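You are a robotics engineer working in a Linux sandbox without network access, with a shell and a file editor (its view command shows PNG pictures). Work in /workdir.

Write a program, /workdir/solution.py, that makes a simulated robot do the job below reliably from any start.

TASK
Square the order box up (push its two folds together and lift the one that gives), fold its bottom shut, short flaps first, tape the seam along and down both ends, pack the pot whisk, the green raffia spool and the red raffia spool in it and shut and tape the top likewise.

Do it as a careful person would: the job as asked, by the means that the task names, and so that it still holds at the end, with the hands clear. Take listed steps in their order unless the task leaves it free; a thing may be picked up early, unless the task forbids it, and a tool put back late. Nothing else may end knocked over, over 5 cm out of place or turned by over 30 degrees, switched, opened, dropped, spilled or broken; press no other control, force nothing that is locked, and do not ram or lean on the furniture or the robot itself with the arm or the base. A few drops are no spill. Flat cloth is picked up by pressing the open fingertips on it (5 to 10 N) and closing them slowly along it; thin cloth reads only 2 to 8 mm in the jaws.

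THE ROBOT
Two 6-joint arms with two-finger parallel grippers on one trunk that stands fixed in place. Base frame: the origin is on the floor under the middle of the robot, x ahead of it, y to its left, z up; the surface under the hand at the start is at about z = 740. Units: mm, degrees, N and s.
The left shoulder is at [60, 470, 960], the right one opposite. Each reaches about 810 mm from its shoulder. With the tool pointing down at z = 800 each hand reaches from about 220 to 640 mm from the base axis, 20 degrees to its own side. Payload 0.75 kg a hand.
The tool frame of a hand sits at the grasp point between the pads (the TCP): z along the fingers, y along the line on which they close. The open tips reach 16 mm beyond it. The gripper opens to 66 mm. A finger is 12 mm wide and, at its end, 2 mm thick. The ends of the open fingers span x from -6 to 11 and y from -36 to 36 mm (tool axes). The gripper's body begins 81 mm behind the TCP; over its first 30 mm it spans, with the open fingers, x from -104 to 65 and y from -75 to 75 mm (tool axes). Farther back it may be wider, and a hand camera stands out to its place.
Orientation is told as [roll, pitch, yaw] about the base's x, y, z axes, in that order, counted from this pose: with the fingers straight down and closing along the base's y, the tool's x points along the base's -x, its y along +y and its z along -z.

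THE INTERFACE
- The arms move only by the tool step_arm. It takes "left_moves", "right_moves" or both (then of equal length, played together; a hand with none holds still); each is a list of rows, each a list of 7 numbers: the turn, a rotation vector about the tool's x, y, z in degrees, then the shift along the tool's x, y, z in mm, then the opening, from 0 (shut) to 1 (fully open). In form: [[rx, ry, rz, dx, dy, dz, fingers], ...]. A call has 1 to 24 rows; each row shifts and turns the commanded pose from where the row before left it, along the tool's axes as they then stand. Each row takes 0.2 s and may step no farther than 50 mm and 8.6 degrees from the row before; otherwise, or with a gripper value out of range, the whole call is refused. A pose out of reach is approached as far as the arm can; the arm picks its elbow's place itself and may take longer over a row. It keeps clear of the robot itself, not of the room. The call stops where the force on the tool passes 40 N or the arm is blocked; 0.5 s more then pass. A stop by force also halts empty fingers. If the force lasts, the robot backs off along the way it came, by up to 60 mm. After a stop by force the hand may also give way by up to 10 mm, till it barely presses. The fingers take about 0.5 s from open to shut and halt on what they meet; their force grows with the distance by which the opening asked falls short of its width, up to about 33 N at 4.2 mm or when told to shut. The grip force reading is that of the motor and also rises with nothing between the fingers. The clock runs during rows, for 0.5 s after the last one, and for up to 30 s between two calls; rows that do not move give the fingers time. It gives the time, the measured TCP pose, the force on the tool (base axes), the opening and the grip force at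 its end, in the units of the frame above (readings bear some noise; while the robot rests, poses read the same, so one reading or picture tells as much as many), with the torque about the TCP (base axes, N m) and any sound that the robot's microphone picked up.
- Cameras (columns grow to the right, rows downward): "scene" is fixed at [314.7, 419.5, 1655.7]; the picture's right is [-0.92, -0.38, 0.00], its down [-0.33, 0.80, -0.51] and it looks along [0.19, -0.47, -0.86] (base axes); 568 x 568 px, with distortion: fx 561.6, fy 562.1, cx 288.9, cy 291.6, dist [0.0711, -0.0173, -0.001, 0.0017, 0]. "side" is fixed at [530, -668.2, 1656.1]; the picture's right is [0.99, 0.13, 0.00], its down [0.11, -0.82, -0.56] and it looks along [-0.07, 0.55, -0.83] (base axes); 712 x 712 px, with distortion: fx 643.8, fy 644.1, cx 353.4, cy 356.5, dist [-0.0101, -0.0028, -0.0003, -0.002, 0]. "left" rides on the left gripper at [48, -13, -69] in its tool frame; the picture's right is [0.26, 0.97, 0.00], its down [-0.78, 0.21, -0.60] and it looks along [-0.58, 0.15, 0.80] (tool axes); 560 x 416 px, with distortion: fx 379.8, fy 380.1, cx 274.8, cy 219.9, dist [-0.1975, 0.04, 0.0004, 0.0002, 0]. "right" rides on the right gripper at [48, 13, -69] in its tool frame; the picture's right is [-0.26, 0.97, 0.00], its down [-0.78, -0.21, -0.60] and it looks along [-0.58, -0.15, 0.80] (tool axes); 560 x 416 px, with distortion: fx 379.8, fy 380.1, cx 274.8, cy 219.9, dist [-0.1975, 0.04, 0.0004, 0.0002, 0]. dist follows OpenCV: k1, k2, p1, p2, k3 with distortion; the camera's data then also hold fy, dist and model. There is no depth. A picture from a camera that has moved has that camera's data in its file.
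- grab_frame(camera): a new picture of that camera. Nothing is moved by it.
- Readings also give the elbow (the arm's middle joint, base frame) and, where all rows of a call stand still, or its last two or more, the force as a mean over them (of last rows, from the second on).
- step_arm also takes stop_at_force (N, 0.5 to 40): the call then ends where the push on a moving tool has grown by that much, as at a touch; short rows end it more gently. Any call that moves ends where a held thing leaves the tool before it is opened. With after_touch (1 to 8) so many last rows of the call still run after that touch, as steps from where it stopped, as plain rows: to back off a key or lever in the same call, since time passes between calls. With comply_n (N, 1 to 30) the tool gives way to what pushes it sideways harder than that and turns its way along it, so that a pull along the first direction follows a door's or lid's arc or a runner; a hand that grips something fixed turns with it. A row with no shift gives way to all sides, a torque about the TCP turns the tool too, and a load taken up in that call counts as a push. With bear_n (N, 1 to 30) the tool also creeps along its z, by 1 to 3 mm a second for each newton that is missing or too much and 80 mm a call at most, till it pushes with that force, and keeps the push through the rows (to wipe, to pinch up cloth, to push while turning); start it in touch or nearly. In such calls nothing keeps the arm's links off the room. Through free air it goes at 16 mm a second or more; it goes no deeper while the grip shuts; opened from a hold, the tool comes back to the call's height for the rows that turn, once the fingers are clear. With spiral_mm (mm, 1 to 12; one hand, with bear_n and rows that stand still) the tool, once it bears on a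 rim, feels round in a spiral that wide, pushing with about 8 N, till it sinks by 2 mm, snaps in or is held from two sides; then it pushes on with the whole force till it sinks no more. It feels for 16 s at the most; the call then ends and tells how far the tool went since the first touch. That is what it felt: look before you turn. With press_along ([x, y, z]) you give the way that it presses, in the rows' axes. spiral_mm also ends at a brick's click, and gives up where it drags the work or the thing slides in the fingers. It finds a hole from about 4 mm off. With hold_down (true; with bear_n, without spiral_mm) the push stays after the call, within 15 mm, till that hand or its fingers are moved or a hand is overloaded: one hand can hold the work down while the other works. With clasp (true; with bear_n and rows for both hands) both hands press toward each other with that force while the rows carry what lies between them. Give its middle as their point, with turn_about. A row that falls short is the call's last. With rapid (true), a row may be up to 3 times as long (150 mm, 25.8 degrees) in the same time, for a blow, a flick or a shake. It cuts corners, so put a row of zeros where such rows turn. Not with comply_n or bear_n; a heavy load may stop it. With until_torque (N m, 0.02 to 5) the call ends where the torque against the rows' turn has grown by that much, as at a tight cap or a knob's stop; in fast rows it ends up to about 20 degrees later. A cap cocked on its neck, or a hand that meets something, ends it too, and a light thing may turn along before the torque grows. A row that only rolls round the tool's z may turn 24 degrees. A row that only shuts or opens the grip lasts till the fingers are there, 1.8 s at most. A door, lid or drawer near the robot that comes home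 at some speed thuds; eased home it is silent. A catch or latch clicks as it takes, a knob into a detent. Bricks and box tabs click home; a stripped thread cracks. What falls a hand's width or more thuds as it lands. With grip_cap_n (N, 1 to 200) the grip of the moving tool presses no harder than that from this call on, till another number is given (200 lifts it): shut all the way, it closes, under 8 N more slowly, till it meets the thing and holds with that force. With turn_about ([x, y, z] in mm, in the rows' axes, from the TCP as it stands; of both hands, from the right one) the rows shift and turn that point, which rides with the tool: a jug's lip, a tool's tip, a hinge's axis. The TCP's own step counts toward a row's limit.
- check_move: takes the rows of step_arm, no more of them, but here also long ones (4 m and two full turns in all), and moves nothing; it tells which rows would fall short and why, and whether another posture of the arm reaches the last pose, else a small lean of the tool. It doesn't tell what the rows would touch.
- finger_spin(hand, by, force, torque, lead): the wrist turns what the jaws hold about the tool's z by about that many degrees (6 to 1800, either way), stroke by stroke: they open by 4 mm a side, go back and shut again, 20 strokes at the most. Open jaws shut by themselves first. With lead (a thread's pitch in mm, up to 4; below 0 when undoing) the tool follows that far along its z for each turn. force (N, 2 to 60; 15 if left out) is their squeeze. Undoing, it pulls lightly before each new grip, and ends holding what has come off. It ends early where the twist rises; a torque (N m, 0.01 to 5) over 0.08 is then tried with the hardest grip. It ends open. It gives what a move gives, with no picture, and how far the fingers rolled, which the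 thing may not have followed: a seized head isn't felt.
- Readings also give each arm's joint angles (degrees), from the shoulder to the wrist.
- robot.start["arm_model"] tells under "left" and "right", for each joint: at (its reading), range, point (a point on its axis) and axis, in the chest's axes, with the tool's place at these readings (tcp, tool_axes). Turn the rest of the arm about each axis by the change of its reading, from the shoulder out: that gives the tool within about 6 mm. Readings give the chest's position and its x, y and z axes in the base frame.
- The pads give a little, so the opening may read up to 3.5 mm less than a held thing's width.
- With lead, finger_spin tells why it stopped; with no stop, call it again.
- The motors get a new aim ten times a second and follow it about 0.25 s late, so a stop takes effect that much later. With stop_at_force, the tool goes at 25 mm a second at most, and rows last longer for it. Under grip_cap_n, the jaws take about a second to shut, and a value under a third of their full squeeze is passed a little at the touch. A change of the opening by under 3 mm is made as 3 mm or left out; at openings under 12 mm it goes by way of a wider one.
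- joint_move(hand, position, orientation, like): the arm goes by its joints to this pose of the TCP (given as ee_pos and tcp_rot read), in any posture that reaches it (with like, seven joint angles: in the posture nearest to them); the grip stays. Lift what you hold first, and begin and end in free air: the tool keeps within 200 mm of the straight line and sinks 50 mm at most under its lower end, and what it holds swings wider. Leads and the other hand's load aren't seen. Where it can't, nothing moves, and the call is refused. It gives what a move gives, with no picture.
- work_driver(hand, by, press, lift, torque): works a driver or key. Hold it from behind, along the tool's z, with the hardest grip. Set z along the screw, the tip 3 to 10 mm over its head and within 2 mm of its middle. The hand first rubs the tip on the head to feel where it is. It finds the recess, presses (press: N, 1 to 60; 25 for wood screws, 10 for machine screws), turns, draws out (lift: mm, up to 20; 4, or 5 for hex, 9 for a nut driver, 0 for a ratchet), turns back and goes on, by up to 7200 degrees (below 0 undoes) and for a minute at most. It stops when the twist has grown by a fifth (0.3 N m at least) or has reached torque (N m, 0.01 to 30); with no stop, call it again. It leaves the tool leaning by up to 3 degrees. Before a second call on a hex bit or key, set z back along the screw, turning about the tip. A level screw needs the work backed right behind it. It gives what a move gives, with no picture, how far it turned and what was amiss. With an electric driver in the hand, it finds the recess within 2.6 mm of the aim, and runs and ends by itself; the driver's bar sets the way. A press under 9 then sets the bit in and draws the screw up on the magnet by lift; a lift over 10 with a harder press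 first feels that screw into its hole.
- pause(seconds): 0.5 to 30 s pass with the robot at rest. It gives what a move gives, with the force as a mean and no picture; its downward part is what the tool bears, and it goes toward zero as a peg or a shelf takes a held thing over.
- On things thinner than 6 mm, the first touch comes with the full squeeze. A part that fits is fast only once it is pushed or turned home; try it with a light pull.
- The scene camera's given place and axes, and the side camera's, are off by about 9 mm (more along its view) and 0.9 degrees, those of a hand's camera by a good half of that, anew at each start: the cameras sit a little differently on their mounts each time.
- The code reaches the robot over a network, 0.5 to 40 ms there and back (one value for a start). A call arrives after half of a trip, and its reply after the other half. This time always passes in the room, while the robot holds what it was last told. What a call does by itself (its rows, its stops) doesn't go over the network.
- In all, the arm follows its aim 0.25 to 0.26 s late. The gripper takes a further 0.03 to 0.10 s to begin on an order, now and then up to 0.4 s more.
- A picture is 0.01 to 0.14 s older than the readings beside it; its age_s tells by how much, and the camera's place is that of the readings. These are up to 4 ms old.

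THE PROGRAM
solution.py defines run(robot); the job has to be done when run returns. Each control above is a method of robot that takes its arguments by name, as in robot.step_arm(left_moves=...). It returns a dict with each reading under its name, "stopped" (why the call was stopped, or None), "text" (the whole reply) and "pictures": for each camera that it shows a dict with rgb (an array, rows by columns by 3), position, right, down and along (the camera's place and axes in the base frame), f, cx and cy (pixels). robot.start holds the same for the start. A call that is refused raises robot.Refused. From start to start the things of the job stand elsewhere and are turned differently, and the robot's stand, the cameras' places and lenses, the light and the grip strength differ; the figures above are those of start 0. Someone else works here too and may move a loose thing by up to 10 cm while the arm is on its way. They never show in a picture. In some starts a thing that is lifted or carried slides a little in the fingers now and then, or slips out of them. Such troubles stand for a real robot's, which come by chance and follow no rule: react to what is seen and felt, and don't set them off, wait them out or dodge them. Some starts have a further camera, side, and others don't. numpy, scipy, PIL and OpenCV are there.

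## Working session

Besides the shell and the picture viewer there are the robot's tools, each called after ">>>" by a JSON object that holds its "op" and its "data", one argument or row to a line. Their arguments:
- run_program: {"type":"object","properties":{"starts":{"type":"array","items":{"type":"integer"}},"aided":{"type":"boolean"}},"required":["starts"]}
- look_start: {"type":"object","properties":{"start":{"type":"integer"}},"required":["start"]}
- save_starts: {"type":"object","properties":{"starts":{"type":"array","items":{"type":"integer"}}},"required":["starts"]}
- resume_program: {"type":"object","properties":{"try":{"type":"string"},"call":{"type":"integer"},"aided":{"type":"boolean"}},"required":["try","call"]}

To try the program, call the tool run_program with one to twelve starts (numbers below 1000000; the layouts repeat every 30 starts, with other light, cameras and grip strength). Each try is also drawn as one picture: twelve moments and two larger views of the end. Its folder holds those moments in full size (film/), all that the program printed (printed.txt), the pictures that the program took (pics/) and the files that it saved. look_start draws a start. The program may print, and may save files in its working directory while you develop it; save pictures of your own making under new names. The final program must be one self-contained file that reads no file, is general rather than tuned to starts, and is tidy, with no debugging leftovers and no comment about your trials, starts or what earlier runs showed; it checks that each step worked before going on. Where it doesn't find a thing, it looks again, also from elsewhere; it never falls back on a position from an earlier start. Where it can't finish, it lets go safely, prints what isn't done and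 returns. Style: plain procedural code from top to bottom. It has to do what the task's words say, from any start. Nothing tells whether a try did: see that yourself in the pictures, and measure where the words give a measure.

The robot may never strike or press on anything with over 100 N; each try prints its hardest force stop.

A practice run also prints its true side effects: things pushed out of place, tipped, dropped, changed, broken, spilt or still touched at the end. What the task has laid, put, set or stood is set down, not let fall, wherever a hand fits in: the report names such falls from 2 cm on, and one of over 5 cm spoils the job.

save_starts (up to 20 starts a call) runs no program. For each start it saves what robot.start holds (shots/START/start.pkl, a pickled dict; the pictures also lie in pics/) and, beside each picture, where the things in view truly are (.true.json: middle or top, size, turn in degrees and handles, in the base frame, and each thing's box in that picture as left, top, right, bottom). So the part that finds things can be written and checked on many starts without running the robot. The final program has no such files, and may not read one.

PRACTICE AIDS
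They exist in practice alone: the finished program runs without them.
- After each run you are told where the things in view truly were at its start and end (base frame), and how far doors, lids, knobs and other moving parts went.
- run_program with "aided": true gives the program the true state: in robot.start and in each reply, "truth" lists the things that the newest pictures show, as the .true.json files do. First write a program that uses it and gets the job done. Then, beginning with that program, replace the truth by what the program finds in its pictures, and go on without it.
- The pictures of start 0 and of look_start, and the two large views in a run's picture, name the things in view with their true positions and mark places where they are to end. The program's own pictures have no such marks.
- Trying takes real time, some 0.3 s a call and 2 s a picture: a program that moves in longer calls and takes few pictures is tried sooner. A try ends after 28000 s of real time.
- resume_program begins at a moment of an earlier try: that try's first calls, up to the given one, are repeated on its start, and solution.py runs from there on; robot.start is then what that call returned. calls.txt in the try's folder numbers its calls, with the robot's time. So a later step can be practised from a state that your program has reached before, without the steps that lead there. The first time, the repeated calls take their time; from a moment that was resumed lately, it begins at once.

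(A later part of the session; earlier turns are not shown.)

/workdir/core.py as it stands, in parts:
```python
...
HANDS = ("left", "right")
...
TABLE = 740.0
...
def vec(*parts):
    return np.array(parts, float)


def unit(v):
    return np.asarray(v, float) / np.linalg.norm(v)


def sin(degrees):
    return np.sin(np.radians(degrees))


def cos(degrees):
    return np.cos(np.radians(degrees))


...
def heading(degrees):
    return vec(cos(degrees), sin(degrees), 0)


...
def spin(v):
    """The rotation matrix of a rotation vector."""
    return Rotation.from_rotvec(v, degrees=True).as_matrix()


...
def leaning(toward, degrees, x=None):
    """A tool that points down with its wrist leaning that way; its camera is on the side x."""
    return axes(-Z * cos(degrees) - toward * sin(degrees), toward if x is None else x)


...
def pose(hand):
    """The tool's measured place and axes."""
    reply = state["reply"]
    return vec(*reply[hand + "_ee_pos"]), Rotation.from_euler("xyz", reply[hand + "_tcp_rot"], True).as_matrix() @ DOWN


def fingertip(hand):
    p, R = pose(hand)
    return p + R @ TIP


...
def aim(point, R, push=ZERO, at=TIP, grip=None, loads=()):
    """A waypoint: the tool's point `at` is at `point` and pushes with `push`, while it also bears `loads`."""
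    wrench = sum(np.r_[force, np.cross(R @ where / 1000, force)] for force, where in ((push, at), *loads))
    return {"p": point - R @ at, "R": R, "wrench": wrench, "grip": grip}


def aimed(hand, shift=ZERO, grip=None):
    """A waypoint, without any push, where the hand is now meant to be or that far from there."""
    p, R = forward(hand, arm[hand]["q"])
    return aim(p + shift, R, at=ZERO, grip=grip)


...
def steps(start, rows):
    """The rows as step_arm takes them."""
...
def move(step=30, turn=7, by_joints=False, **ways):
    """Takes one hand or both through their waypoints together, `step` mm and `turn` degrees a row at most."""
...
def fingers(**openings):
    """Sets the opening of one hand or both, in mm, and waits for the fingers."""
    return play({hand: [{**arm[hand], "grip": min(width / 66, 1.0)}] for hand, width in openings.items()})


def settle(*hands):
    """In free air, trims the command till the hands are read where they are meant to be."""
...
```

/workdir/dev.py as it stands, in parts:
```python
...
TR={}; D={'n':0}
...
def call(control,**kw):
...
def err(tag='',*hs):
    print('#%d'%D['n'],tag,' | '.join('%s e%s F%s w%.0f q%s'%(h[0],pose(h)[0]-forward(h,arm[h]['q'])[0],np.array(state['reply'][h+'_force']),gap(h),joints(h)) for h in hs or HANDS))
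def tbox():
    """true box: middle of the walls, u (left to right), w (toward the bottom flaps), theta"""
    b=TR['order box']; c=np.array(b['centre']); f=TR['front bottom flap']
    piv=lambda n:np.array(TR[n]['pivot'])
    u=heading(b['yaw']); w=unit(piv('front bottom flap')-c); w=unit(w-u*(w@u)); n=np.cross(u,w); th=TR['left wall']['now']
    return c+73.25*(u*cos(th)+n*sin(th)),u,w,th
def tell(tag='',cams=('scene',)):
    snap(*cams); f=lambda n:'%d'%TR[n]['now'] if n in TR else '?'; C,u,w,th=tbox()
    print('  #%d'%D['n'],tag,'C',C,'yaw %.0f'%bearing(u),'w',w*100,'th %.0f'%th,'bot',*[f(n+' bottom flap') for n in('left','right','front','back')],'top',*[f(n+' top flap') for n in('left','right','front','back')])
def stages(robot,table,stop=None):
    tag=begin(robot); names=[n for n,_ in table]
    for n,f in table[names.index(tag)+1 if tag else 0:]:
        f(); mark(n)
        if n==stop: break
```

>>> {"op": "run_program", "data": {
  "starts": [7],
  "aided": true
}}

```text
start 7: the program ran to its end; ended at 218 s after 196 calls; force stops 0; side effects: none; picture: runs/038_start7/film.png
truly, at the start (base frame, mm): order box middle [418.0, -122.0, 742.0], turned -85.0 degrees; pot whisk middle [418.0, 147.0, 764.0], turned 85.0 degrees; order box inside top [364.0, -126.0, 818.0], turned -85.0 degrees; green raffia spool middle [327.0, 262.0, 768.0], turned 8.0 degrees; red raffia spool middle [539.0, 269.0, 768.0], turned 23.0 degrees; order box front bottom flap middle [320.0, -130.0, 742.0], turned to 0.0 degrees (shut 90.0, open 0.0); order box left bottom flap middle [318.0, -67.0, 748.0], turned to 0.0 degrees (shut 90.0, open 0.0); order box left wall middle [413.0, -59.0, 748.0], turned to 2.0 degrees (shut 90.0, open 0.0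); order box back bottom flap middle [332.0, -279.0, 751.0], turned to 0.0 degrees (shut 90.0, open 0.0); order box back wall middle [430.0, -271.0, 751.0], turned to 178.0 degrees (shut 90.0, open 0.0); order box left top flap middle [507.0, -51.0, 748.0], turned to 0.0 degrees (shut 90.0, open 0.0); order box front top flap middle [517.0, -113.0, 742.0], turned to 0.0 degrees (shut 90.0, open 0.0); order box right bottom flap middle [341.0, -341.0, 744.0], turned to -0.0 degrees (shut 90.0, open 0.0); order box right wall middle [436.0, -334.0, 744.0], turned to 2.0 degrees (shut 90.0, open 0.0); order box back top flap middle [529.0, -263.0, 751.0], turned to 0.0 degrees (shut 90.0, open 0.0); order box right top flap middle [530.0, -326.0, 744.0], turned to -0.0 degrees (shut 90.0, open 0.0)
truly, at the end (base frame, mm): order box middle [412.0, -110.0, 742.0], turned -87.0 degrees; pot whisk middle [418.0, 147.0, 764.0], turned 85.0 degrees; green raffia spool middle [327.0, 262.0, 768.0], turned 8.0 degrees; red raffia spool middle [539.0, 269.0, 768.0], turned 23.0 degrees; order box left wall middle [409.0, -47.0, 748.0], turned to 2.0 degrees (shut 90.0, open 0.0); red tape gun middle [460.0, -538.0, 769.0], turned 2.0 degrees; order box right wall middle [421.0, -322.0, 744.0], turned to 2.0 degrees (shut 90.0, open 0.0); order box left bottom flap middle [314.0, -51.0, 748.0], turned to 0.0 degrees (shut 90.0, open 0.0); order box left top flap middle [504.0, -43.0, 748.0], turned to 0.0 degrees (shut 90.0, open 0.0); order box right bottom flap middle [327.0, -326.0, 744.0], turned to 0.0 degrees (shut 90.0, open 0.0); order box right top flap middle [516.0, -318.0, 744.0], turned to -0.0 degrees (shut 90.0, open 0.0); order box back wall middle [419.0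, -259.0, 751.0], turned to 178.0 degrees (shut 90.0, open 0.0); order box front bottom flap middle [313.0, -114.0, 742.0], turned to 0.0 degrees (shut 90.0, open 0.0); order box front top flap middle [511.0, -105.0, 742.0], turned to 0.0 degrees (shut 90.0, open 0.0); order box back bottom flap middle [320.0, -264.0, 751.0], turned to 0.1 degrees (shut 90.0, open 0.0); order box back top flap middle [517.0, -255.0, 751.0], turned to 0.1 degrees (shut 90.0, open 0.0)
truly, parts that move: order box front bottom flap turns from 90 (shut) to 0 (open) degrees: 0 at the start, 0 to 0 on the way, 0 at the end; order box left bottom flap turns from 90 (shut) to 0 (open) degrees: 0 at the start, 0 to 0 on the way, 0 at the end; order box left wall turns from 90 (shut) to 0 (open) degrees: 2 at the start, 2 to 8.4 on the way, 2 at the end; order box back bottom flap turns from 90 (shut) to 0 (open) degrees: 0 at the start, 0 to 0.1 on the way, 0.1 at the end; order box back wall turns from 90 (shut) to 0 (open) degrees: 178 at the start, 171.6 to 178 on the way, 178 at the end; order box left top flap turns from 90 (shut) to 0 (open) degrees: 0 at the start, 0 to 0 on the way, 0 at the end; order box front top flap turns from 90 (shut) to 0 (open) degrees: 0 at the start, 0 to 0 on the way, 0 at the end; order box right bottom flap turns from 90 (shut) to 0 (open) degrees: -0 at the start, -0.1 to -0 on the way, 0 at the end
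```

```bash
cd /workdir && ./L 220
```

```text
/workdir/runs/038_start7/
17 12 6 th0 2.0 z 6.1 5.5 shift -3 12: th2.0 z746 L3/6 R4/21/-9 | 15: th5.6 z743 L3/15 R3/21/-12
17 12 4 th0 2.0 z 4.1 4.6 shift 9 12: th2.0 z742 L3/-3 R-29/21/1
17 12 8 th0 2.0 z 7.8 8.2 shift -7 12: th2.0 z747 L2/14 R3/24/-7 | 15: th5.2 z744 L3/11 R3/25/-12
17 12 2 th0 2.0 z 1.2 3.1 shift -7 21: th2.0 z747 L3/20 R4/18/-18 | 24: th8.1 z742 L3/20 R3/19/-20
13 12 6 th0 2.0 z 6.9 6.6 shift -3 12: th2.0 z746 L2/10 R3/22/-9 | 15: th7.7 z742 L2/11 R3/23/-12
21 12 6 th0 2.0 z 6.5 7.6 shift -7 15: th2.9 z747 L2/17 R4/24/-10 | 18: th8.4 z742 L3/14 R3/24/-12
17 -8 0 th0 2.0 z 0.4 3.8 shift -8 21: th2.0 z746 L3/22 R6/18/-16 | 24: th7.0 z742 L3/25 R5/18/-18
17 20 4 th0 2.0 z 4.6 5.2 shift -7 15: th3.2 z746 L2/10 R4/21/-11 | 18: th7.8 z742 L2/23 R3/22/-14
```

```bash
cd /workdir
cat > steps.py <<'EOF'

# ---------------------------------------------------------------- the steps

def push_folds(c, u, height, force):
    """Pushes the folds of the flat box together on their hinge lines and lifts the right one.

    Returns what the further lifting needs, or None if the fold did not give."""
    v = np.cross(Z, u)
    left, right = c - u * 152 - v * 10, c + u * 312 - v * 10
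    brace, lifter, edge = leaning(-u, 17, -u), leaning(u, 15, -v), vec(0, -33, 16)
    move(left=aim(left + Z * 90, brace, grip=0), right=aim(right + Z * 90, lifter, at=edge, grip=1), by_joints=True)
    move(left=aim(left + Z * 20, brace), right=aim(right + Z * 20, lifter, at=edge), step=14)
    settle(*HANDS)
    move(left=aim(left - Z * 5, brace), right=aim(right - Z * 5, lifter, at=edge), step=6)
    left[2], right[2] = fingertip("left")[2], spot("right", edge)[2] + height
    move(left=aim(left + u * 3, brace, -Z * 2), right=aim(right - u * 4, lifter, at=edge), step=6)
    settle("right")
    move(left=[aim(left + u * 8, brace, u * push * 0.8 - Z * (2 + push / 3)) for push in (0, 5, 13)],
         right=[aim(right - u * 20, lifter, -u * push, at=edge) for push in (0, 5, 13)], step=7)
    left, crease = fingertip("left"), spot("right", edge) - u * 150 - Z * 5
    err('contact %.0f'%((crease - left) @ u))

    def folds(angle, inward, down, lean=17, below=0):
        fold = crease + (u * cos(angle) + Z * sin(angle)) * 150 - Z * below
        return (aim(left, leaning(-u, lean, -u), u * inward * 0.8 - Z * 6), aim(fold, lifter, -u * inward - Z * down, at=edge))

    both([folds(8, 13, -1), folds(8, force, 0), folds(10, force, 0)], step=5)
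    call("pause", seconds=0.5); tell('give')
    both([folds(20, force - 3, 2), folds(34, 13, 2)], step=7)
    apart = np.linalg.norm(spot("right", edge) - fingertip("left")) - np.linalg.norm(crease + u * 150 + Z * 5 - left)
    tell('34 apart %.0f'%apart); err()
    for a in [(50, 10, 3, 19, 3), (62, 8, 5, 27, 8), (75, 7, 8, 35, 15), (86, 5, 10, 39, 18)]:
        both([folds(*a)], step=8); tell(a); err()
    move(left=[aim(left - u * 25 + Z * 25, leaning(-u, 39, -u)), aim(left - u * 110 + Z * 150, leaning(-u, 30, -u))]); tell('left off')
    for a in [(100, 2, 10), (115, 1, 8), (130, 0, 7)]:
        move(right=folds(*a, below=18)[1], step=8); tell(a); err('', 'right')
    move(right=[folds(a, 0, 0, below=b)[1] for a, b in ((115, 14), (100, 8), (88, 0))], step=8); tell('back')
    move(right=aimed("right", u * 30 + Z * 60)); tell('free'); call('pause',seconds=3); tell('later')


def spot(hand, at):
    p, R = pose(hand)
    return p + R @ at


def both(pairs, **options):
    return move(left=[pair[0] for pair in pairs], right=[pair[1] for pair in pairs], **options)

EOF
cat > e1.py <<'EOF'
def sq():
    b=TR['order box']; c=np.array(b['centre']); c[2]=740; push_folds(c,heading(b['yaw']),8.7,22)
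def run(robot):
    stages(robot,[('square',sq)])
EOF
sed -i 's/n=np.cross(u,w); th=/n=np.cross(w,u); th=/' dev.py; ./mk steps.py dev.py e1.py
```

```text
(no output)
```

>>> {"op": "run_program", "data": {
  "starts": [7],
  "aided": true
}}

```text
start 7: the program ran to its end; ended at 41 s after 38 calls; force stops 0; side effects: none; picture: runs/039_start7/film.png
truly, at the start (base frame, mm): order box middle [418.0, -122.0, 742.0], turned -85.0 degrees; pot whisk middle [418.0, 147.0, 764.0], turned 85.0 degrees; order box inside top [364.0, -126.0, 818.0], turned -85.0 degrees; green raffia spool middle [327.0, 262.0, 768.0], turned 8.0 degrees; red raffia spool middle [539.0, 269.0, 768.0], turned 23.0 degrees; order box front bottom flap middle [320.0, -130.0, 742.0], turned to 0.0 degrees (shut 90.0, open 0.0); order box left bottom flap middle [318.0, -67.0, 748.0], turned to 0.0 degrees (shut 90.0, open 0.0); order box left wall middle [413.0, -59.0, 748.0], turned to 2.0 degrees (shut 90.0, open 0.0); order box back bottom flap middle [332.0, -279.0, 751.0], turned to 0.0 degrees (shut 90.0, open 0.0); order box back wall middle [430.0, -271.0, 751.0], turned to 178.0 degrees (shut 90.0, open 0.0); order box left top flap middle [507.0, -51.0, 748.0], turned to 0.0 degrees (shut 90.0, open 0.0); order box front top flap middle [517.0, -113.0, 742.0], turned to 0.0 degrees (shut 90.0, open 0.0); order box right bottom flap middle [341.0, -341.0, 744.0], turned to -0.0 degrees (shut 90.0, open 0.0); order box right wall middle [436.0, -334.0, 744.0], turned to 2.0 degrees (shut 90.0, open 0.0); order box back top flap middle [529.0, -263.0, 751.0], turned to 0.0 degrees (shut 90.0, open 0.0); order box right top flap middle [530.0, -326.0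, 744.0], turned to -0.0 degrees (shut 90.0, open 0.0)
truly, at the end (base frame, mm): order box middle [416.0, -151.0, 742.0], turned -84.0 degrees; pot whisk middle [418.0, 147.0, 764.0], turned 85.0 degrees; green raffia spool middle [327.0, 262.0, 768.0], turned 8.0 degrees; red raffia spool middle [539.0, 269.0, 768.0], turned 23.0 degrees; order box back wall middle [419.0, -176.0, 893.0], turned to 99.7 degrees (shut 90.0, open 0.0); order box back bottom flap middle [320.0, -187.0, 893.0], turned to 0.0 degrees (shut 90.0, open 0.0); order box right wall middle [432.0, -302.0, 817.0], turned to 80.3 degrees (shut 90.0, open 0.0); order box back top flap middle [517.0, -166.0, 893.0], turned to 0.0 degrees (shut 90.0, open 0.0); order box right bottom flap middle [337.0, -312.0, 817.0], turned to -0.0 degrees (shut 90.0, open 0.0); order box left wall middle [403.0, -25.0, 818.0], turned to 80.3 degrees (shut 90.0, open 0.0); order box right top flap middle [526.0, -292.0, 817.0], turned to -0.0 degrees (shut 90.0, open 0.0); order box left bottom flap middle [308.0, -35.0, 818.0], turned to 0.0 degrees (shut 90.0, open 0.0); order box left top flap middle [497.0, -15.0, 818.0], turned to 0.0 degrees (shut 90.0, open 0.0); order box front bottom flap middle [318.0, -162.0, 742.0], turned to 0.8 degrees (shut 90.0, open 0.0); order box front top flap middle [514.0, -141.0, 742.0], turned to 0.1 degrees (shut 90.0, open 0.0); red tape gun middle [460.0, -536.0, 769.0], turned 4.0 degrees
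truly, parts that move: order box front bottom flap turns from 90 (shut) to 0 (open) degrees: 0 at the start, 0 to 0.8 on the way, 0.8 at the end; order box left bottom flap turns from 90 (shut) to 0 (open) degrees: 0 at the start, 0 to 0 on the way, 0 at the end; order box left wall turns from 90 (shut) to 0 (open) degrees: 2 at the start, 2 to 135 on the way, 80.3 at the end; order box back bottom flap turns from 90 (shut) to 0 (open) degrees: 0 at the start, 0 to 0 on the way, 0 at the end; order box back wall turns from 90 (shut) to 0 (open) degrees: 178 at the start, 45 to 178 on the way, 99.7 at the end; order box left top flap turns from 90 (shut) to 0 (open) degrees: 0 at the start, 0 to 0 on the way, 0 at the end; order box front top flap turns from 90 (shut) to 0 (open) degrees: 0 at the start, 0 to 0.1 on the way, 0.1 at the end; order box right bottom flap turns from 90 (shut) to 0 (open) degrees: -0 at the start, -0 to -0 on the way, -0 at the end
```

```bash
cd /workdir && ./L 220
```

```text
/workdir/runs/039_start7/
#11 contact 274 l e[-5 -4 -0] F[0 8 8] w0 q[50 48 77 14 42 -45] | r e[-4 8 0] F[5 -10 -6] w66 q[6 27 115 24 41 -18]
  #14 give C [421 -189 755] yaw -86 w [-100 -7 0] th 10 bot 0 0 0 0 top 0 0 0 0
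  #16 34 apart -19 C [422 -178 784] yaw -86 w [-100 -7 0] th 35 bot 0 0 0 0 top 0 0 0 0
#16  l e[0 -0 0] F[2 8 9] w0 q[50 48 77 14 42 -44] | r e[-2 4 3] F[1 -11 -2] w66 q[10 15 113 20 52 -7]
  #18 (50, 10, 3, 19, 3) C [421 -163 800] yaw -86 w [-100 -7 0] th 52 bot 0 0 0 0 top 0 0 0 0
#18  l e[-0 0 0] F[9 -2 3] w0 q[50 47 79 17 39 -47] | r e[-2 5 6] F[0 -8 0] w66 q[15 12 110 19 56 -1]
  #20 (62, 8, 5, 27, 8) C [420 -153 807] yaw -86 w [-100 -7 0] th 61 bot 0 0 0 0 top 0 0 0 0
#20  l e[-2 1 0] F[5 2 6] w0 q[48 45 87 32 31 -63] | r e[-2 -0 7] F[-3 -10 3] w66 q[18 12 108 18 57 4]
  #22 (75, 7, 8, 35, 15) C [421 -139 814] yaw -85 w [-100 -9 0] th 73 bot 0 0 0 0 top 0 0 0 0
#22  l e[-3 2 -0] F[2 6 5] w0 q[46 44 92 55 26 -87] | r e[1 -5 12] F[-11 -16 26] w66 q[22 12 105 17 58 10]
  #24 (86, 5, 10, 39, 18) C [420 -120 818] yaw -86 w [-100 -7 0] th 88 bot 0 0 0 0 top 0 0 0 0
#24  l e[-4 3 -0] F[1 4 3] w0 q[45 44 95 69 26 -101] | r e[-1 5 19] F[-9 -8 29] w66 q[27 13 102 17 58 14]
  #26 left off C [420 -120 815] yaw -86 w [-100 -7 0] th 89 bot 0 0 0 0 top 0 0 0 0
  #28 (100, 2, 10) C [419 -100 813] yaw -86 w [-100 -7 0] th 104 bot 0 0 0 0 top 0 0 0 0
#28  r e[-1 12 17] F[-5 0 22] w65 q[32 16 98 17 58 19]
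  #30 (115, 1, 8) C [412 -91 800] yaw -85 w [-100 -9 0] th 127 bot 0 0 0 0 top 0 0 0 0
#30  r e[-6 11 4] F[-3 2 5] w65 q[37 22 95 16 56 23]
  #32 (130, 0, 7) C [418 -86 794] yaw -85 w [-100 -9 0] th 135 bot 0 0 0 0 top 0 0 0 0
#32  r e[4 -8 10] F[-8 -13 22] w66 q[38 25 92 15 55 25]
  #34 back C [415 -139 814] yaw -84 w [-99 -10 0] th 100 bot 0 0 0 0 top 0 0 0 0
  #36 free C [417 -163 814] yaw -84 w [-99 -10 0] th 81 bot 0 0 0 0 top 0 0 0 0
  #38 later C [417 -163 814] yaw -84 w [-99 -10 0] th 80 bot 0 0 0 0 top 0 0 0 0
== MARK square call 38 t 41.4
```

```bash
cd /workdir && python3 - <<'EOF'
s=open('steps.py').read()
a=s.index("    for a in [(50, 10"); b=s.index("def spot")
s=s[:a]+'''    both([folds(*a) for a in [(50, 10, 3, 19, 0), (62, 8, 4, 27, 0), (75, 7, 6, 35, 0), (86, 5, 9, 39, 0)]], step=8); tell(86); err()
    move(left=[aim(left - u * 25 + Z * 25, leaning(-u, 39, -u)), aim(left - u * 110 + Z * 150, leaning(-u, 30, -u))]); tell('left off')
    for hold in (0.5, 0.5, 8, 20):
        move(right=[folds(*a)[1] for a in [(90,1,9), (100, 2, 10), (115, 1, 8), (130, 0, 7), (137, 0, 7)]], step=8); call('pause',seconds=hold); tell(hold); err('', 'right')
        move(right=[folds(a, 0, 0, below=b)[1] for a, b in ((125, -8), (105, -14), (90, -25))], step=10)
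        tell('free'); call('pause',seconds=3); tell('later')
        C,u,w,th=tbox(); crease=C+u*(137.5-75*cos(th)); crease[2]=744; crease+=w*10
        move(right=[folds(th, 0, 0, below=b)[1] for b in (-25,0)], step=10)


'''+s[b:]
s=s.replace("call(\"pause\", seconds=0.5); tell('give')","call(\"pause\", seconds=0.5)")
open('steps.py','w').write(s)
EOF
./mk steps.py dev.py e1.py
```

```text
(no output)
```

>>> {"op": "run_program", "data": {
  "starts": [7],
  "aided": true
}}

```text
start 7: the program ran to its end; ended at 111 s after 51 calls; force stops 0; side effects: none; picture: runs/040_start7/film.png
truly, at the start (base frame, mm): order box middle [418.0, -122.0, 742.0], turned -85.0 degrees; pot whisk middle [418.0, 147.0, 764.0], turned 85.0 degrees; order box inside top [364.0, -126.0, 818.0], turned -85.0 degrees; green raffia spool middle [327.0, 262.0, 768.0], turned 8.0 degrees; red raffia spool middle [539.0, 269.0, 768.0], turned 23.0 degrees; order box front bottom flap middle [320.0, -130.0, 742.0], turned to 0.0 degrees (shut 90.0, open 0.0); order box left bottom flap middle [318.0, -67.0, 748.0], turned to 0.0 degrees (shut 90.0, open 0.0); order box left wall middle [413.0, -59.0, 748.0], turned to 2.0 degrees (shut 90.0, open 0.0); order box back bottom flap middle [332.0, -279.0, 751.0], turned to 0.0 degrees (shut 90.0, open 0.0); order box back wall middle [430.0, -271.0, 751.0], turned to 178.0 degrees (shut 90.0, open 0.0); order box left top flap middle [507.0, -51.0, 748.0], turned to 0.0 degrees (shut 90.0, open 0.0); order box front top flap middle [517.0, -113.0, 742.0], turned to 0.0 degrees (shut 90.0, open 0.0); order box right bottom flap middle [341.0, -341.0, 744.0], turned to -0.0 degrees (shut 90.0, open 0.0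); order box right wall middle [436.0, -334.0, 744.0], turned to 2.0 degrees (shut 90.0, open 0.0); order box back top flap middle [529.0, -263.0, 751.0], turned to 0.0 degrees (shut 90.0, open 0.0); order box right top flap middle [530.0, -326.0, 744.0], turned to -0.0 degrees (shut 90.0, open 0.0)
truly, at the end (base frame, mm): order box middle [417.0, -101.0, 742.0], turned -86.0 degrees; pot whisk middle [418.0, 147.0, 764.0], turned 85.0 degrees; green raffia spool middle [327.0, 262.0, 768.0], turned 8.0 degrees; red raffia spool middle [539.0, 269.0, 768.0], turned 23.0 degrees; order box right wall middle [428.0, -237.0, 819.0], turned to 92.6 degrees (shut 90.0, open 0.0); order box back wall middle [417.0, -94.0, 895.0], turned to 87.4 degrees (shut 90.0, open 0.0); order box right bottom flap middle [333.0, -244.0, 818.0], turned to 0.0 degrees (shut 90.0, open 0.0); order box left wall middle [407.0, 41.0, 819.0], turned to 92.6 degrees (shut 90.0, open 0.0); order box back bottom flap middle [318.0, -102.0, 895.0], turned to 0.0 degrees (shut 90.0, open 0.0); order box right top flap middle [522.0, -230.0, 818.0], turned to 0.0 degrees (shut 90.0, open 0.0); order box back top flap middle [516.0, -87.0, 895.0], turned to 0.0 degrees (shut 90.0, open 0.0); order box left bottom flap middle [312.0, 34.0, 819.0], turned to -0.0 degrees (shut 90.0, open 0.0); order box left top flap middle [502.0, 48.0, 819.0], turned to -0.0 degrees (shut 90.0, open 0.0); order box front bottom flap middle [319.0, -109.0, 742.0], turned to 0.0 degrees (shut 90.0, open 0.0); order box front top flap middle [516.0, -94.0, 742.0], turned to 0.0 degrees (shut 90.0, open 0.0); red tape gun middle [460.0, -536.0, 769.0], turned 4.0 degrees
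truly, parts that move: order box front bottom flap turns from 90 (shut) to 0 (open) degrees: 0 at the start, 0 to 0 on the way, 0 at the end; order box left bottom flap turns from 90 (shut) to 0 (open) degrees: 0 at the start, 0 to 0 on the way, -0 at the end; order box left wall turns from 90 (shut) to 0 (open) degrees: 2 at the start, 2 to 135 on the way, 92.6 at the end; order box back bottom flap turns from 90 (shut) to 0 (open) degrees: 0 at the start, 0 to 0 on the way, 0 at the end; order box back wall turns from 90 (shut) to 0 (open) degrees: 178 at the start, 45 to 178 on the way, 87.4 at the end; order box left top flap turns from 90 (shut) to 0 (open) degrees: 0 at the start, 0 to 0 on the way, -0 at the end; order box front top flap turns from 90 (shut) to 0 (open) degrees: 0 at the start, 0 to 0 on the way, 0 at the end; order box right bottom flap turns from 90 (shut) to 0 (open) degrees: -0 at the start, -0 to -0 on the way, 0 at the end
```

```bash
cd /workdir && ./L 220
```

```text
/workdir/runs/040_start7/
#11 contact 275 l e[-5 -3 -0] F[-11 22 7] w0 q[50 48 77 15 42 -45] | r e[-1 9 2] F[1 -9 -6] w66 q[6 27 114 24 41 -17]
  #15 34 apart -20 C [423 -175 786] yaw -85 w [-100 -9 0] th 37 bot 0 0 0 0 top 0 0 0 0
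#15  l e[0 -0 0] F[6 2 8] w0 q[50 48 78 15 41 -45] | r e[0 6 6] F[0 -11 -1] w66 q[11 16 111 19 53 -6]
  #17 86 C [418 -122 818] yaw -86 w [-100 -7 0] th 90 bot 0 0 0 0 top 0 0 0 0
#17  l e[-4 -0 0] F[4 -1 -1] w0 q[45 44 95 70 25 -102] | r e[-6 5 -1] F[-8 -7 3] w66 q[27 14 100 17 61 14]
  #19 left off C [416 -122 815] yaw -86 w [-100 -7 0] th 88 bot 0 0 0 0 top 0 0 0 0
  #22 0.5 C [414 -66 794] yaw -86 w [-100 -7 0] th 135 bot 0 0 0 0 top 0 0 0 0
#22  r e[1 -1 5] F[-8 -9 13] w66 q[40 27 88 15 56 29]
  #24 free C [419 -124 814] yaw -86 w [-100 -7 0] th 81 bot 0 0 0 0 top 0 0 0 0
  #26 later C [419 -124 814] yaw -86 w [-100 -7 0] th 81 bot 0 0 0 0 top 0 0 0 0
  #30 0.5 C [414 -60 794] yaw -86 w [-100 -7 0] th 135 bot 0 0 0 0 top 0 0 0 0
#30  r e[0 -0 7] F[-9 -10 14] w66 q[41 28 87 14 57 30]
  #32 free C [416 -116 815] yaw -85 w [-100 -9 0] th 88 bot 0 0 0 0 top 0 0 0 0
  #34 later C [416 -116 815] yaw -85 w [-100 -9 0] th 88 bot 0 0 0 0 top 0 0 0 0
  #38 8 C [413 -60 794] yaw -85 w [-100 -9 0] th 135 bot 0 0 0 0 top 0 0 0 0
#38  r e[3 -1 8] F[-5 -7 14] w66 q[41 28 87 14 56 30]
  #40 free C [415 -113 815] yaw -86 w [-100 -7 0] th 92 bot 0 0 0 0 top 0 0 0 0
  #42 later C [415 -113 815] yaw -86 w [-100 -7 0] th 92 bot 0 0 0 0 top 0 0 0 0
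  #46 20 C [413 -55 794] yaw -85 w [-100 -9 0] th 135 bot 0 0 0 0 top 0 0 0 0
#46  r e[2 -1 1] F[-3 -4 8] w66 q[41 28 89 14 56 29]
  #48 free C [417 -98 815] yaw -86 w [-100 -7 0] th 93 bot 0 0 0 0 top 0 0 0 0
  #50 later C [417 -98 815] yaw -86 w [-100 -7 0] th 93 bot 0 0 0 0 top 0 0 0 0
== MARK square call 51 t 111.2
```

```bash
cd /workdir
python3 - <<'EOF'
s=open('steps.py').read()
a=s.index("    for hold in"); b=s.index("def spot")
s=s[:a]+'''    move(right=[folds(*a)[1] for a in [(100, 2, 10), (115, 1, 8), (130, 0, 7), (137, 0, 7)]], step=8)
    call('pause',seconds=6); tell('held'); err('', 'right')
    move(right=[folds(a, 0, 0, below=b)[1] for a, b in ((125, -8), (105, -14), (90, -25), (90, -70))], step=12); tell('free')


def clasp(point, u, force, cone=0, clear=0):
    """Waypoints for both hands' shut fingers on the end walls, in line with this point."""
    v = np.cross(Z, u)
    roll = spin(u * cone)
    return tuple(aim(point + side * u * (140 + clear), roll @ leaning(side * u, 50, -v), -side * u * force + Z * 0.8 * (force > 0), grip=0)
                 for side in (-1, 1))


def turn_up(C, u, C2, u2, offset, high, cone):
    v = np.cross(Z, u)
    start, end = C - v * offset, C2 + Z * offset
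    both([clasp(start + Z * 130, u, 0, cone[0], 50)], by_joints=True)
    both([clasp(start, u, 0, cone[0], 22)], step=20); settle(*HANDS); err('beside')
    both([clasp(start, u, force, cone[0]) for force in (0, 13)], step=7); err('clasped'); tell()
    for part in (0.25,0.5,0.75,1):
        p = start + (end - start) * part; p[2] = start[2] + (TABLE + high - start[2]) * min(1,part*1.33)
        both([clasp(p, unit(u + (u2 - u) * part), 13, cone[0] + (cone[1] - cone[0]) * part)], step=12); err(part); tell()
    both([clasp(end, u2, 13, cone[1])], step=8); err('down'); tell()
    both([clasp(end, u2, 0, cone[1]), clasp(end, u2, 0, cone[1], 25)], step=10); tell('let go')
    both([clasp(end + Z * 100, u2, 0, 0, 60)])


'''+s[b:]
open('steps.py','w').write(s)
EOF
cat > e1.py <<'EOF'
def sq():
    b=TR['order box']; c=np.array(b['centre']); c[2]=740; push_folds(c,heading(b['yaw']),8.7,22)
def up():
    C,u,w,th=tbox(); turn_up(C,u,vec(419,-190,740+134),heading(-55),42,205,(0,0))
def run(robot):
    stages(robot,[('square',sq),('up',up)])
EOF
./mk steps.py dev.py e1.py
```

```text
(no output)
```

>>> {"op": "run_program", "data": {
  "starts": [7],
  "aided": true
}}

```text
start 7: the program ran to its end; ended at 62 s after 43 calls; force stops 0; side effects: none; picture: runs/041_start7/film.png
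truly, at the start (base frame, mm): order box middle [418.0, -122.0, 742.0], turned -85.0 degrees; pot whisk middle [418.0, 147.0, 764.0], turned 85.0 degrees; order box inside top [364.0, -126.0, 818.0], turned -85.0 degrees; green raffia spool middle [327.0, 262.0, 768.0], turned 8.0 degrees; red raffia spool middle [539.0, 269.0, 768.0], turned 23.0 degrees; order box front bottom flap middle [320.0, -130.0, 742.0], turned to 0.0 degrees (shut 90.0, open 0.0); order box left bottom flap middle [318.0, -67.0, 748.0], turned to 0.0 degrees (shut 90.0, open 0.0); order box left wall middle [413.0, -59.0, 748.0], turned to 2.0 degrees (shut 90.0, open 0.0); order box back bottom flap middle [332.0, -279.0, 751.0], turned to 0.0 degrees (shut 90.0, open 0.0); order box back wall middle [430.0, -271.0, 751.0], turned to 178.0 degrees (shut 90.0, open 0.0); order box left top flap middle [507.0, -51.0, 748.0], turned to 0.0 degrees (shut 90.0, open 0.0); order box front top flap middle [517.0, -113.0, 742.0], turned to 0.0 degrees (shut 90.0, open 0.0); order box right bottom flap middle [341.0, -341.0, 744.0], turned to -0.0 degrees (shut 90.0, open 0.0); order box right wall middle [436.0, -334.0, 744.0], turned to 2.0 degrees (shut 90.0, open 0.0); order box back top flap middle [529.0, -263.0, 751.0], turned to 0.0 degrees (shut 90.0, open 0.0); order box right top flap middle [530.0, -326.0, 744.0], turned to -0.0 degrees (shut 90.0, open 0.0)
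truly, at the end (base frame, mm): order box middle [406.0, -76.0, 742.0], turned -75.0 degrees; pot whisk middle [418.0, 147.0, 764.0], turned 85.0 degrees; order box inside top [354.0, -90.0, 818.0], turned -75.0 degrees; green raffia spool middle [327.0, 262.0, 768.0], turned 8.0 degrees; red raffia spool middle [539.0, 269.0, 768.0], turned 23.0 degrees; order box back bottom flap middle [320.0, -136.0, 891.0], turned to 0.0 degrees (shut 90.0, open 0.0); order box back wall middle [416.0, -110.0, 891.0], turned to 103.6 degrees (shut 90.0, open 0.0); order box left bottom flap middle [283.0, 17.0, 817.0], turned to -0.0 degrees (shut 90.0, open 0.0); order box left wall middle [374.0, 42.0, 817.0], turned to 76.4 degrees (shut 90.0, open 0.0); order box right top flap middle [539.0, -202.0, 816.0], turned to -0.0 degrees (shut 90.0, open 0.0); order box right wall middle [448.0, -227.0, 816.0], turned to 76.4 degrees (shut 90.0, open 0.0); order box back top flap middle [511.0, -84.0, 891.0], turned to 0.0 degrees (shut 90.0, open 0.0); order box left top flap middle [466.0, 67.0, 817.0], turned to -0.0 degrees (shut 90.0, open 0.0); order box right bottom flap middle [356.0, -252.0, 816.0], turned to -0.0 degrees (shut 90.0, open 0.0); order box front bottom flap middle [311.0, -102.0, 742.0], turned to 0.3 degrees (shut 90.0, open 0.0); red tape gun middle [460.0, -536.0, 769.0], turned 4.0 degrees
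truly, parts that move: order box front bottom flap turns from 90 (shut) to 0 (open) degrees: 0 at the start, 0 to 0.3 on the way, 0.3 at the end; order box left bottom flap turns from 90 (shut) to 0 (open) degrees: 0 at the start, 0 to 0 on the way, -0 at the end; order box left wall turns from 90 (shut) to 0 (open) degrees: 2 at the start, 2 to 135 on the way, 76.4 at the end; order box back bottom flap turns from 90 (shut) to 0 (open) degrees: 0 at the start, 0 to 0 on the way, 0 at the end; order box back wall turns from 90 (shut) to 0 (open) degrees: 178 at the start, 45 to 178 on the way, 103.6 at the end; order box left top flap turns from 90 (shut) to 0 (open) degrees: 0 at the start, 0 to 0 on the way, -0 at the end; order box front top flap turns from 90 (shut) to 0 (open) degrees: 0 at the start, 0 to 0.9 on the way, 0.9 at the end; order box right bottom flap turns from 90 (shut) to 0 (open) degrees: -0 at the start, -0 to -0 on the way, -0 at the end
```

```bash
cd /workdir && ./L 220
```

```text
/workdir/runs/041_start7/
#11 contact 274 l e[-5 -5 -0] F[-1 8 5] w0 q[50 48 77 14 42 -45] | r e[-5 7 0] F[5 -10 -6] w66 q[6 27 115 23 42 -17]
  #15 34 apart -19 C [422 -179 785] yaw -86 w [-100 -7 0] th 36 bot 0 0 0 0 top 0 0 0 0
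#15  l e[1 -0 -0] F[-6 18 7] w0 q[50 48 77 14 42 -44] | r e[-2 4 3] F[3 -12 -1] w66 q[10 15 113 20 52 -7]
  #17 86 C [417 -125 818] yaw -87 w [-100 -5 0] th 90 bot 0 0 0 0 top 0 0 0 0
#17  l e[-5 -2 -0] F[5 -1 -0] w0 q[46 44 95 71 25 -102] | r e[-6 4 1] F[-6 -6 6] w66 q[27 13 102 16 61 14]
  #19 left off C [417 -127 815] yaw -86 w [-100 -7 0] th 89 bot 0 0 0 0 top 0 0 0 0
  #22 held C [414 -72 794] yaw -86 w [-100 -7 0] th 135 bot 0 0 0 0 top 0 0 0 0
#22  r e[1 -5 5] F[-4 -5 14] w66 q[40 26 90 15 56 29]
  #24 free C [416 -124 815] yaw -86 w [-100 -7 0] th 91 bot 0 0 0 0 top 0 0 0 0
== MARK square call 24 t 41.1
#28 beside l e[-1 -2 -0] F[-3 2 3] w0 q[43 31 109 93 32 -35] | r e[1 1 -1] F[-5 0 4] w0 q[3 25 124 66 57 -51]
#29 clasped l e[0 -1 -1] F[-4 19 4] w0 q[45 33 105 91 30 -30] | r e[3 -1 -2] F[-1 -18 2] w0 q[6 25 123 68 55 -49]
  #30  C [421 -123 811] yaw -88 w [-100 -3 0] th 65 bot 0 0 0 0 top 0 0 0 0
#31 0.25 l e[-12 -7 -5] F[4 -0 -5] w0 q[51 28 106 87 22 -16] | r e[-8 15 -0] F[0 -4 -5] w0 q[6 24 111 57 68 -41]
  #32  C [419 -129 827] yaw -80 w [-98 -17 0] th 54 bot 0 0 0 0 top 0 0 0 0
#33 0.5 l e[-9 -10 0] F[1 -2 -5] w0 q[57 23 102 64 13 17] | r e[-16 33 1] F[-9 -1 1] w0 q[8 26 97 50 81 -35]
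  #34  C [410 -93 813] yaw -75 w [-97 -26 0] th 76 bot 0 0 0 0 top 0 0 0 0
#35 0.75 l e[-2 -6 -1] F[1 -1 -6] w0 q[61 21 96 5 12 84] | r e[-17 37 2] F[-12 -0 -0] w0 q[8 31 79 46 95 -31]
  #36  C [410 -93 813] yaw -75 w [-97 -26 0] th 76 bot 0 0 0 0 top 0 0 0 0
#37 1 l e[7 0 4] F[-4 12 -0] w0 q[65 24 90 -28 18 124] | r e[-17 40 1] F[-16 -2 -1] w0 q[8 41 62 44 106 -31]
  #38  C [410 -93 813] yaw -75 w [-97 -26 0] th 76 bot 0 0 0 0 top 0 0 0 0
#39 down l e[8 -1 6] F[1 -3 4] w0 q[65 27 92 -37 14 133] | r e[-18 41 1] F[1 0 3] w0 q[8 43 64 43 102 -34]
  #40  C [410 -93 813] yaw -75 w [-97 -26 0] th 76 bot 0 0 0 0 top 0 0 0 0
  #42 let go C [410 -93 813] yaw -75 w [-97 -26 0] th 76 bot 0 0 0 0 top 0 0 0 0
== MARK up call 43 t 61.6
```

```bash
cd /workdir
python3 - <<'EOF'
s=open('steps.py').read()
a=s.index("def spot")
s=s[:a]+'''def stand_up(C, u, C2, u2):
    """Takes the lying box by its upper near flap and stands it on its far end, with its middle at C2."""
    def hold(crease, u, lean, back=0, grip=None):
        R = spin(u * lean) @ leaning(u, 25, -u)
        return aim(crease + spin(u * lean) @ Z * (32 + back), R, Z * 1.5 * (grip is None), grip=grip)
    v, v2 = np.cross(Z, u), np.cross(Z, u2)
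    crease, end = C - v * 61 + Z * 75, C2 + v2 * 75 + Z * 61
    move(right=hold(crease + Z * 70 - v * 70, u, 55, grip=1), by_joints=True)
    move(right=hold(crease - Z * 14 - v * 70, u, 65, grip=1), step=20); settle('right'); err('before','right'); tell(cams=('scene','right'))
    move(right=[hold(crease - Z * 14, u, 65, grip=1), hold(crease, u, 65, grip=1)], step=12); tell()
    fingers(right=0); err('pinched','right'); tell()
    top = vec(*end[:2], TABLE + 265)
    for part, rise, lean in ((0.1, 0.55, 45), (0.5, 1, 20), (1, 1, -8)):
        p = crease + (top - crease) * vec(part, part, rise)
        move(right=hold(p, unit(u + (u2 - u) * part), lean), step=15); err(part,'right'); tell()
    move(right=hold(end, u2, -3), step=10); err('down','right'); tell()
    fingers(right=66); tell('open')
    move(right=hold(end, u2, -3, 90, 1)); tell('off')


'''+s[a:]
open('steps.py','w').write(s)
EOF
sed -i 's/turn_up(C,u,vec(419,-190,740+134),heading(-55),42,205,(0,0))/stand_up(C,u,vec(419,-190,740+135),heading(-55))/' e1.py
./mk steps.py dev.py e1.py
```

```text
(no output)
```

>>> {"op": "resume_program", "data": {
  "try": "041_start7",
  "call": 24,
  "aided": true
}}

```text
start 7: the program crashed; ended at 53 s after 12 calls; force stops 0; side effects: order box back bottom is still touched; picture: runs/042_start7/film.png
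truly, at the start (base frame, mm): order box middle [418.0, -122.0, 742.0], turned -85.0 degrees; pot whisk middle [418.0, 147.0, 764.0], turned 85.0 degrees; order box inside top [364.0, -126.0, 818.0], turned -85.0 degrees; green raffia spool middle [327.0, 262.0, 768.0], turned 8.0 degrees; red raffia spool middle [539.0, 269.0, 768.0], turned 23.0 degrees; order box front bottom flap middle [320.0, -130.0, 742.0], turned to 0.0 degrees (shut 90.0, open 0.0); order box left bottom flap middle [318.0, -67.0, 748.0], turned to 0.0 degrees (shut 90.0, open 0.0); order box left wall middle [413.0, -59.0, 748.0], turned to 2.0 degrees (shut 90.0, open 0.0); order box back bottom flap middle [332.0, -279.0, 751.0], turned to 0.0 degrees (shut 90.0, open 0.0); order box back wall middle [430.0, -271.0, 751.0], turned to 178.0 degrees (shut 90.0, open 0.0); order box left top flap middle [507.0, -51.0, 748.0], turned to 0.0 degrees (shut 90.0, open 0.0); order box front top flap middle [517.0, -113.0, 742.0], turned to 0.0 degrees (shut 90.0, open 0.0); order box right bottom flap middle [341.0, -341.0, 744.0], turned to -0.0 degrees (shut 90.0, open 0.0); order box right wall middle [436.0, -334.0, 744.0], turned to 2.0 degrees (shut 90.0, open 0.0); order box back top flap middle [529.0, -263.0, 751.0], turned to 0.0 degrees (shut 90.0, open 0.0); order box right top flap middle [530.0, -326.0, 744.0], turned to -0.0 degrees (shut 90.0, open 0.0)
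truly, at the end (base frame, mm): order box middle [384.0, -128.0, 817.0], turned -82.0 degrees; pot whisk middle [418.0, 147.0, 764.0], turned 85.0 degrees; order box inside top [377.0, -121.0, 911.0], turned -82.0 degrees; green raffia spool middle [327.0, 262.0, 768.0], turned 8.0 degrees; red raffia spool middle [539.0, 269.0, 768.0], turned 23.0 degrees; order box back bottom flap middle [385.0, -150.0, 1003.0], turned to -9.0 degrees (shut 90.0, open 0.0); order box back wall middle [465.0, -144.0, 947.0], turned to 104.5 degrees (shut 90.0, open 0.0); order box left wall middle [406.0, 1.0, 871.0], turned to 75.5 degrees (shut 90.0, open 0.0); order box left bottom flap middle [326.0, -5.0, 920.0], turned to -0.0 degrees (shut 90.0, open 0.0); order box front bottom flap middle [300.0, -135.0, 869.0], turned to 0.0 degrees (shut 90.0, open 0.0); order box right bottom flap middle [363.0, -281.0, 943.0], turned to -0.0 degrees (shut 90.0, open 0.0); order box left top flap middle [487.0, 8.0, 821.0], turned to -0.0 degrees (shut 90.0, open 0.0); order box right wall middle [443.0, -274.0, 893.0], turned to 75.5 degrees (shut 90.0, open 0.0); order box back top flap middle [549.0, -137.0, 895.0], turned to 0.0 degrees (shut 90.0, open 0.0); order box front top flap middle [470.0, -121.0, 769.0], turned to 6.1 degrees (shut 90.0, open 0.0); order box right top flap middle [524.0, -267.0, 843.0], turned to -0.0 degrees (shut 90.0, open 0.0)
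truly, parts that move: order box front bottom flap turns from 90 (shut) to 0 (open) degrees: 0 at the start, 0 to 0 on the way, 0 at the end; order box left bottom flap turns from 90 (shut) to 0 (open) degrees: 0 at the start, 0 to 0 on the way, -0 at the end; order box left wall turns from 90 (shut) to 0 (open) degrees: 2 at the start, 2 to 135 on the way, 75.5 at the end; order box back bottom flap turns from 90 (shut) to 0 (open) degrees: 0 at the start, -15.1 to 0 on the way, -9 at the end; order box back wall turns from 90 (shut) to 0 (open) degrees: 178 at the start, 45 to 178 on the way, 104.5 at the end; order box left top flap turns from 90 (shut) to 0 (open) degrees: 0 at the start, 0 to 0 on the way, -0 at the end; order box front top flap turns from 90 (shut) to 0 (open) degrees: 0 at the start, 0 to 6.1 on the way, 6.1 at the end; order box right bottom flap turns from 90 (shut) to 0 (open) degrees: -0 at the start, -0 to -0 on the way, -0 at the end
Traceback (most recent call last):
  File "solution.py", line 428, in run
    stages(robot,[('square',sq),('up',up)])
    ~~~~~~^^^^^^^^^^^^^^^^^^^^^^^^^^^^^^^^^
  File "solution.py", line 420, in stages
    f(); mark(n)
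    ~^^
  File "solution.py", line 426, in up
    C,u,w,th=tbox(); stand_up(C,u,vec(419,-190,740+135),heading(-55))
                     ~~~~~~~~^^^^^^^^^^^^^^^^^^^^^^^^^^^^^^^^^^^^^^^^
  File "solution.py", line 352, in stand_up
    move(right=hold(p, unit(u + (u2 - u) * part), lean), step=15); err(part,'right'); tell()
    ~~~~^^^^^^^^^^^^^^^^^^^^^^^^^^^^^^^^^^^^^^^^^^^^^^^^^^^^^^^^^
  File "solution.py", line 230, in move
    legs = {hand: leg(hand, plan[hand][-1], goals[hand], count, by_joints) for hand in ways}
                  ~~~^^^^^^^^^^^^^^^^^^^^^^^^^^^^^^^^^^^^^^^^^^^^^^^^^^^^^
  File "solution.py", line 183, in leg
    end = inverse(hand, goal["p"], goal["R"], start["q"])
  File "solution.py", line 106, in inverse
    raise Trouble(f"{np.round(p)} is out of the {hand} hand's reach")
<run_path>.Trouble: [490 -149 1051] is out of the right hand's reach
```

```bash
cd /workdir && ./L 220
```

```text
/workdir/runs/042_start7/
resumed 041_start7/state/41.1.pkl square 0.3
#26 before r e[0 -0 2] F[0 1 5] w66 q[83 9 146 64 -53 77]
  #28  C [416 -124 815] yaw -86 w [-100 -7 0] th 91 bot 0 0 0 0 top 0 0 0 0
  #30  C [416 -124 815] yaw -86 w [-100 -7 0] th 91 bot 0 0 0 0 top 0 0 0 0
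#31 pinched r e[1 3 7] F[-0 0 -3] w4 q[68 8 141 51 -45 75]
  #32  C [422 -122 816] yaw -86 w [-100 -7 2] th 91 bot 0 0 0 -15 top 0 0 1 0
#33 0.1 r e[0 -0 5] F[2 0 -3] w3 q[55 -8 128 131 -15 -10]
  #34  C [405 -132 860] yaw -85 w [-90 -8 43] th 86 bot 0 0 0 -11 top 0 0 4 0
   #35 right hand out of reach, approached as far as the arm can: row 3 (row 3: joint 4 at its end (1 is at the shoulder); short by 7.0 mm and 7.0 degrees)
#35 0.5 r e[-44 3 -35] F[-5 -4 -1] w3 q[48 -7 119 175 -23 -60]
  #36  C [424 -141 877] yaw -82 w [-84 -12 53] th 76 bot 0 0 0 -9 top 0 0 6 0
```

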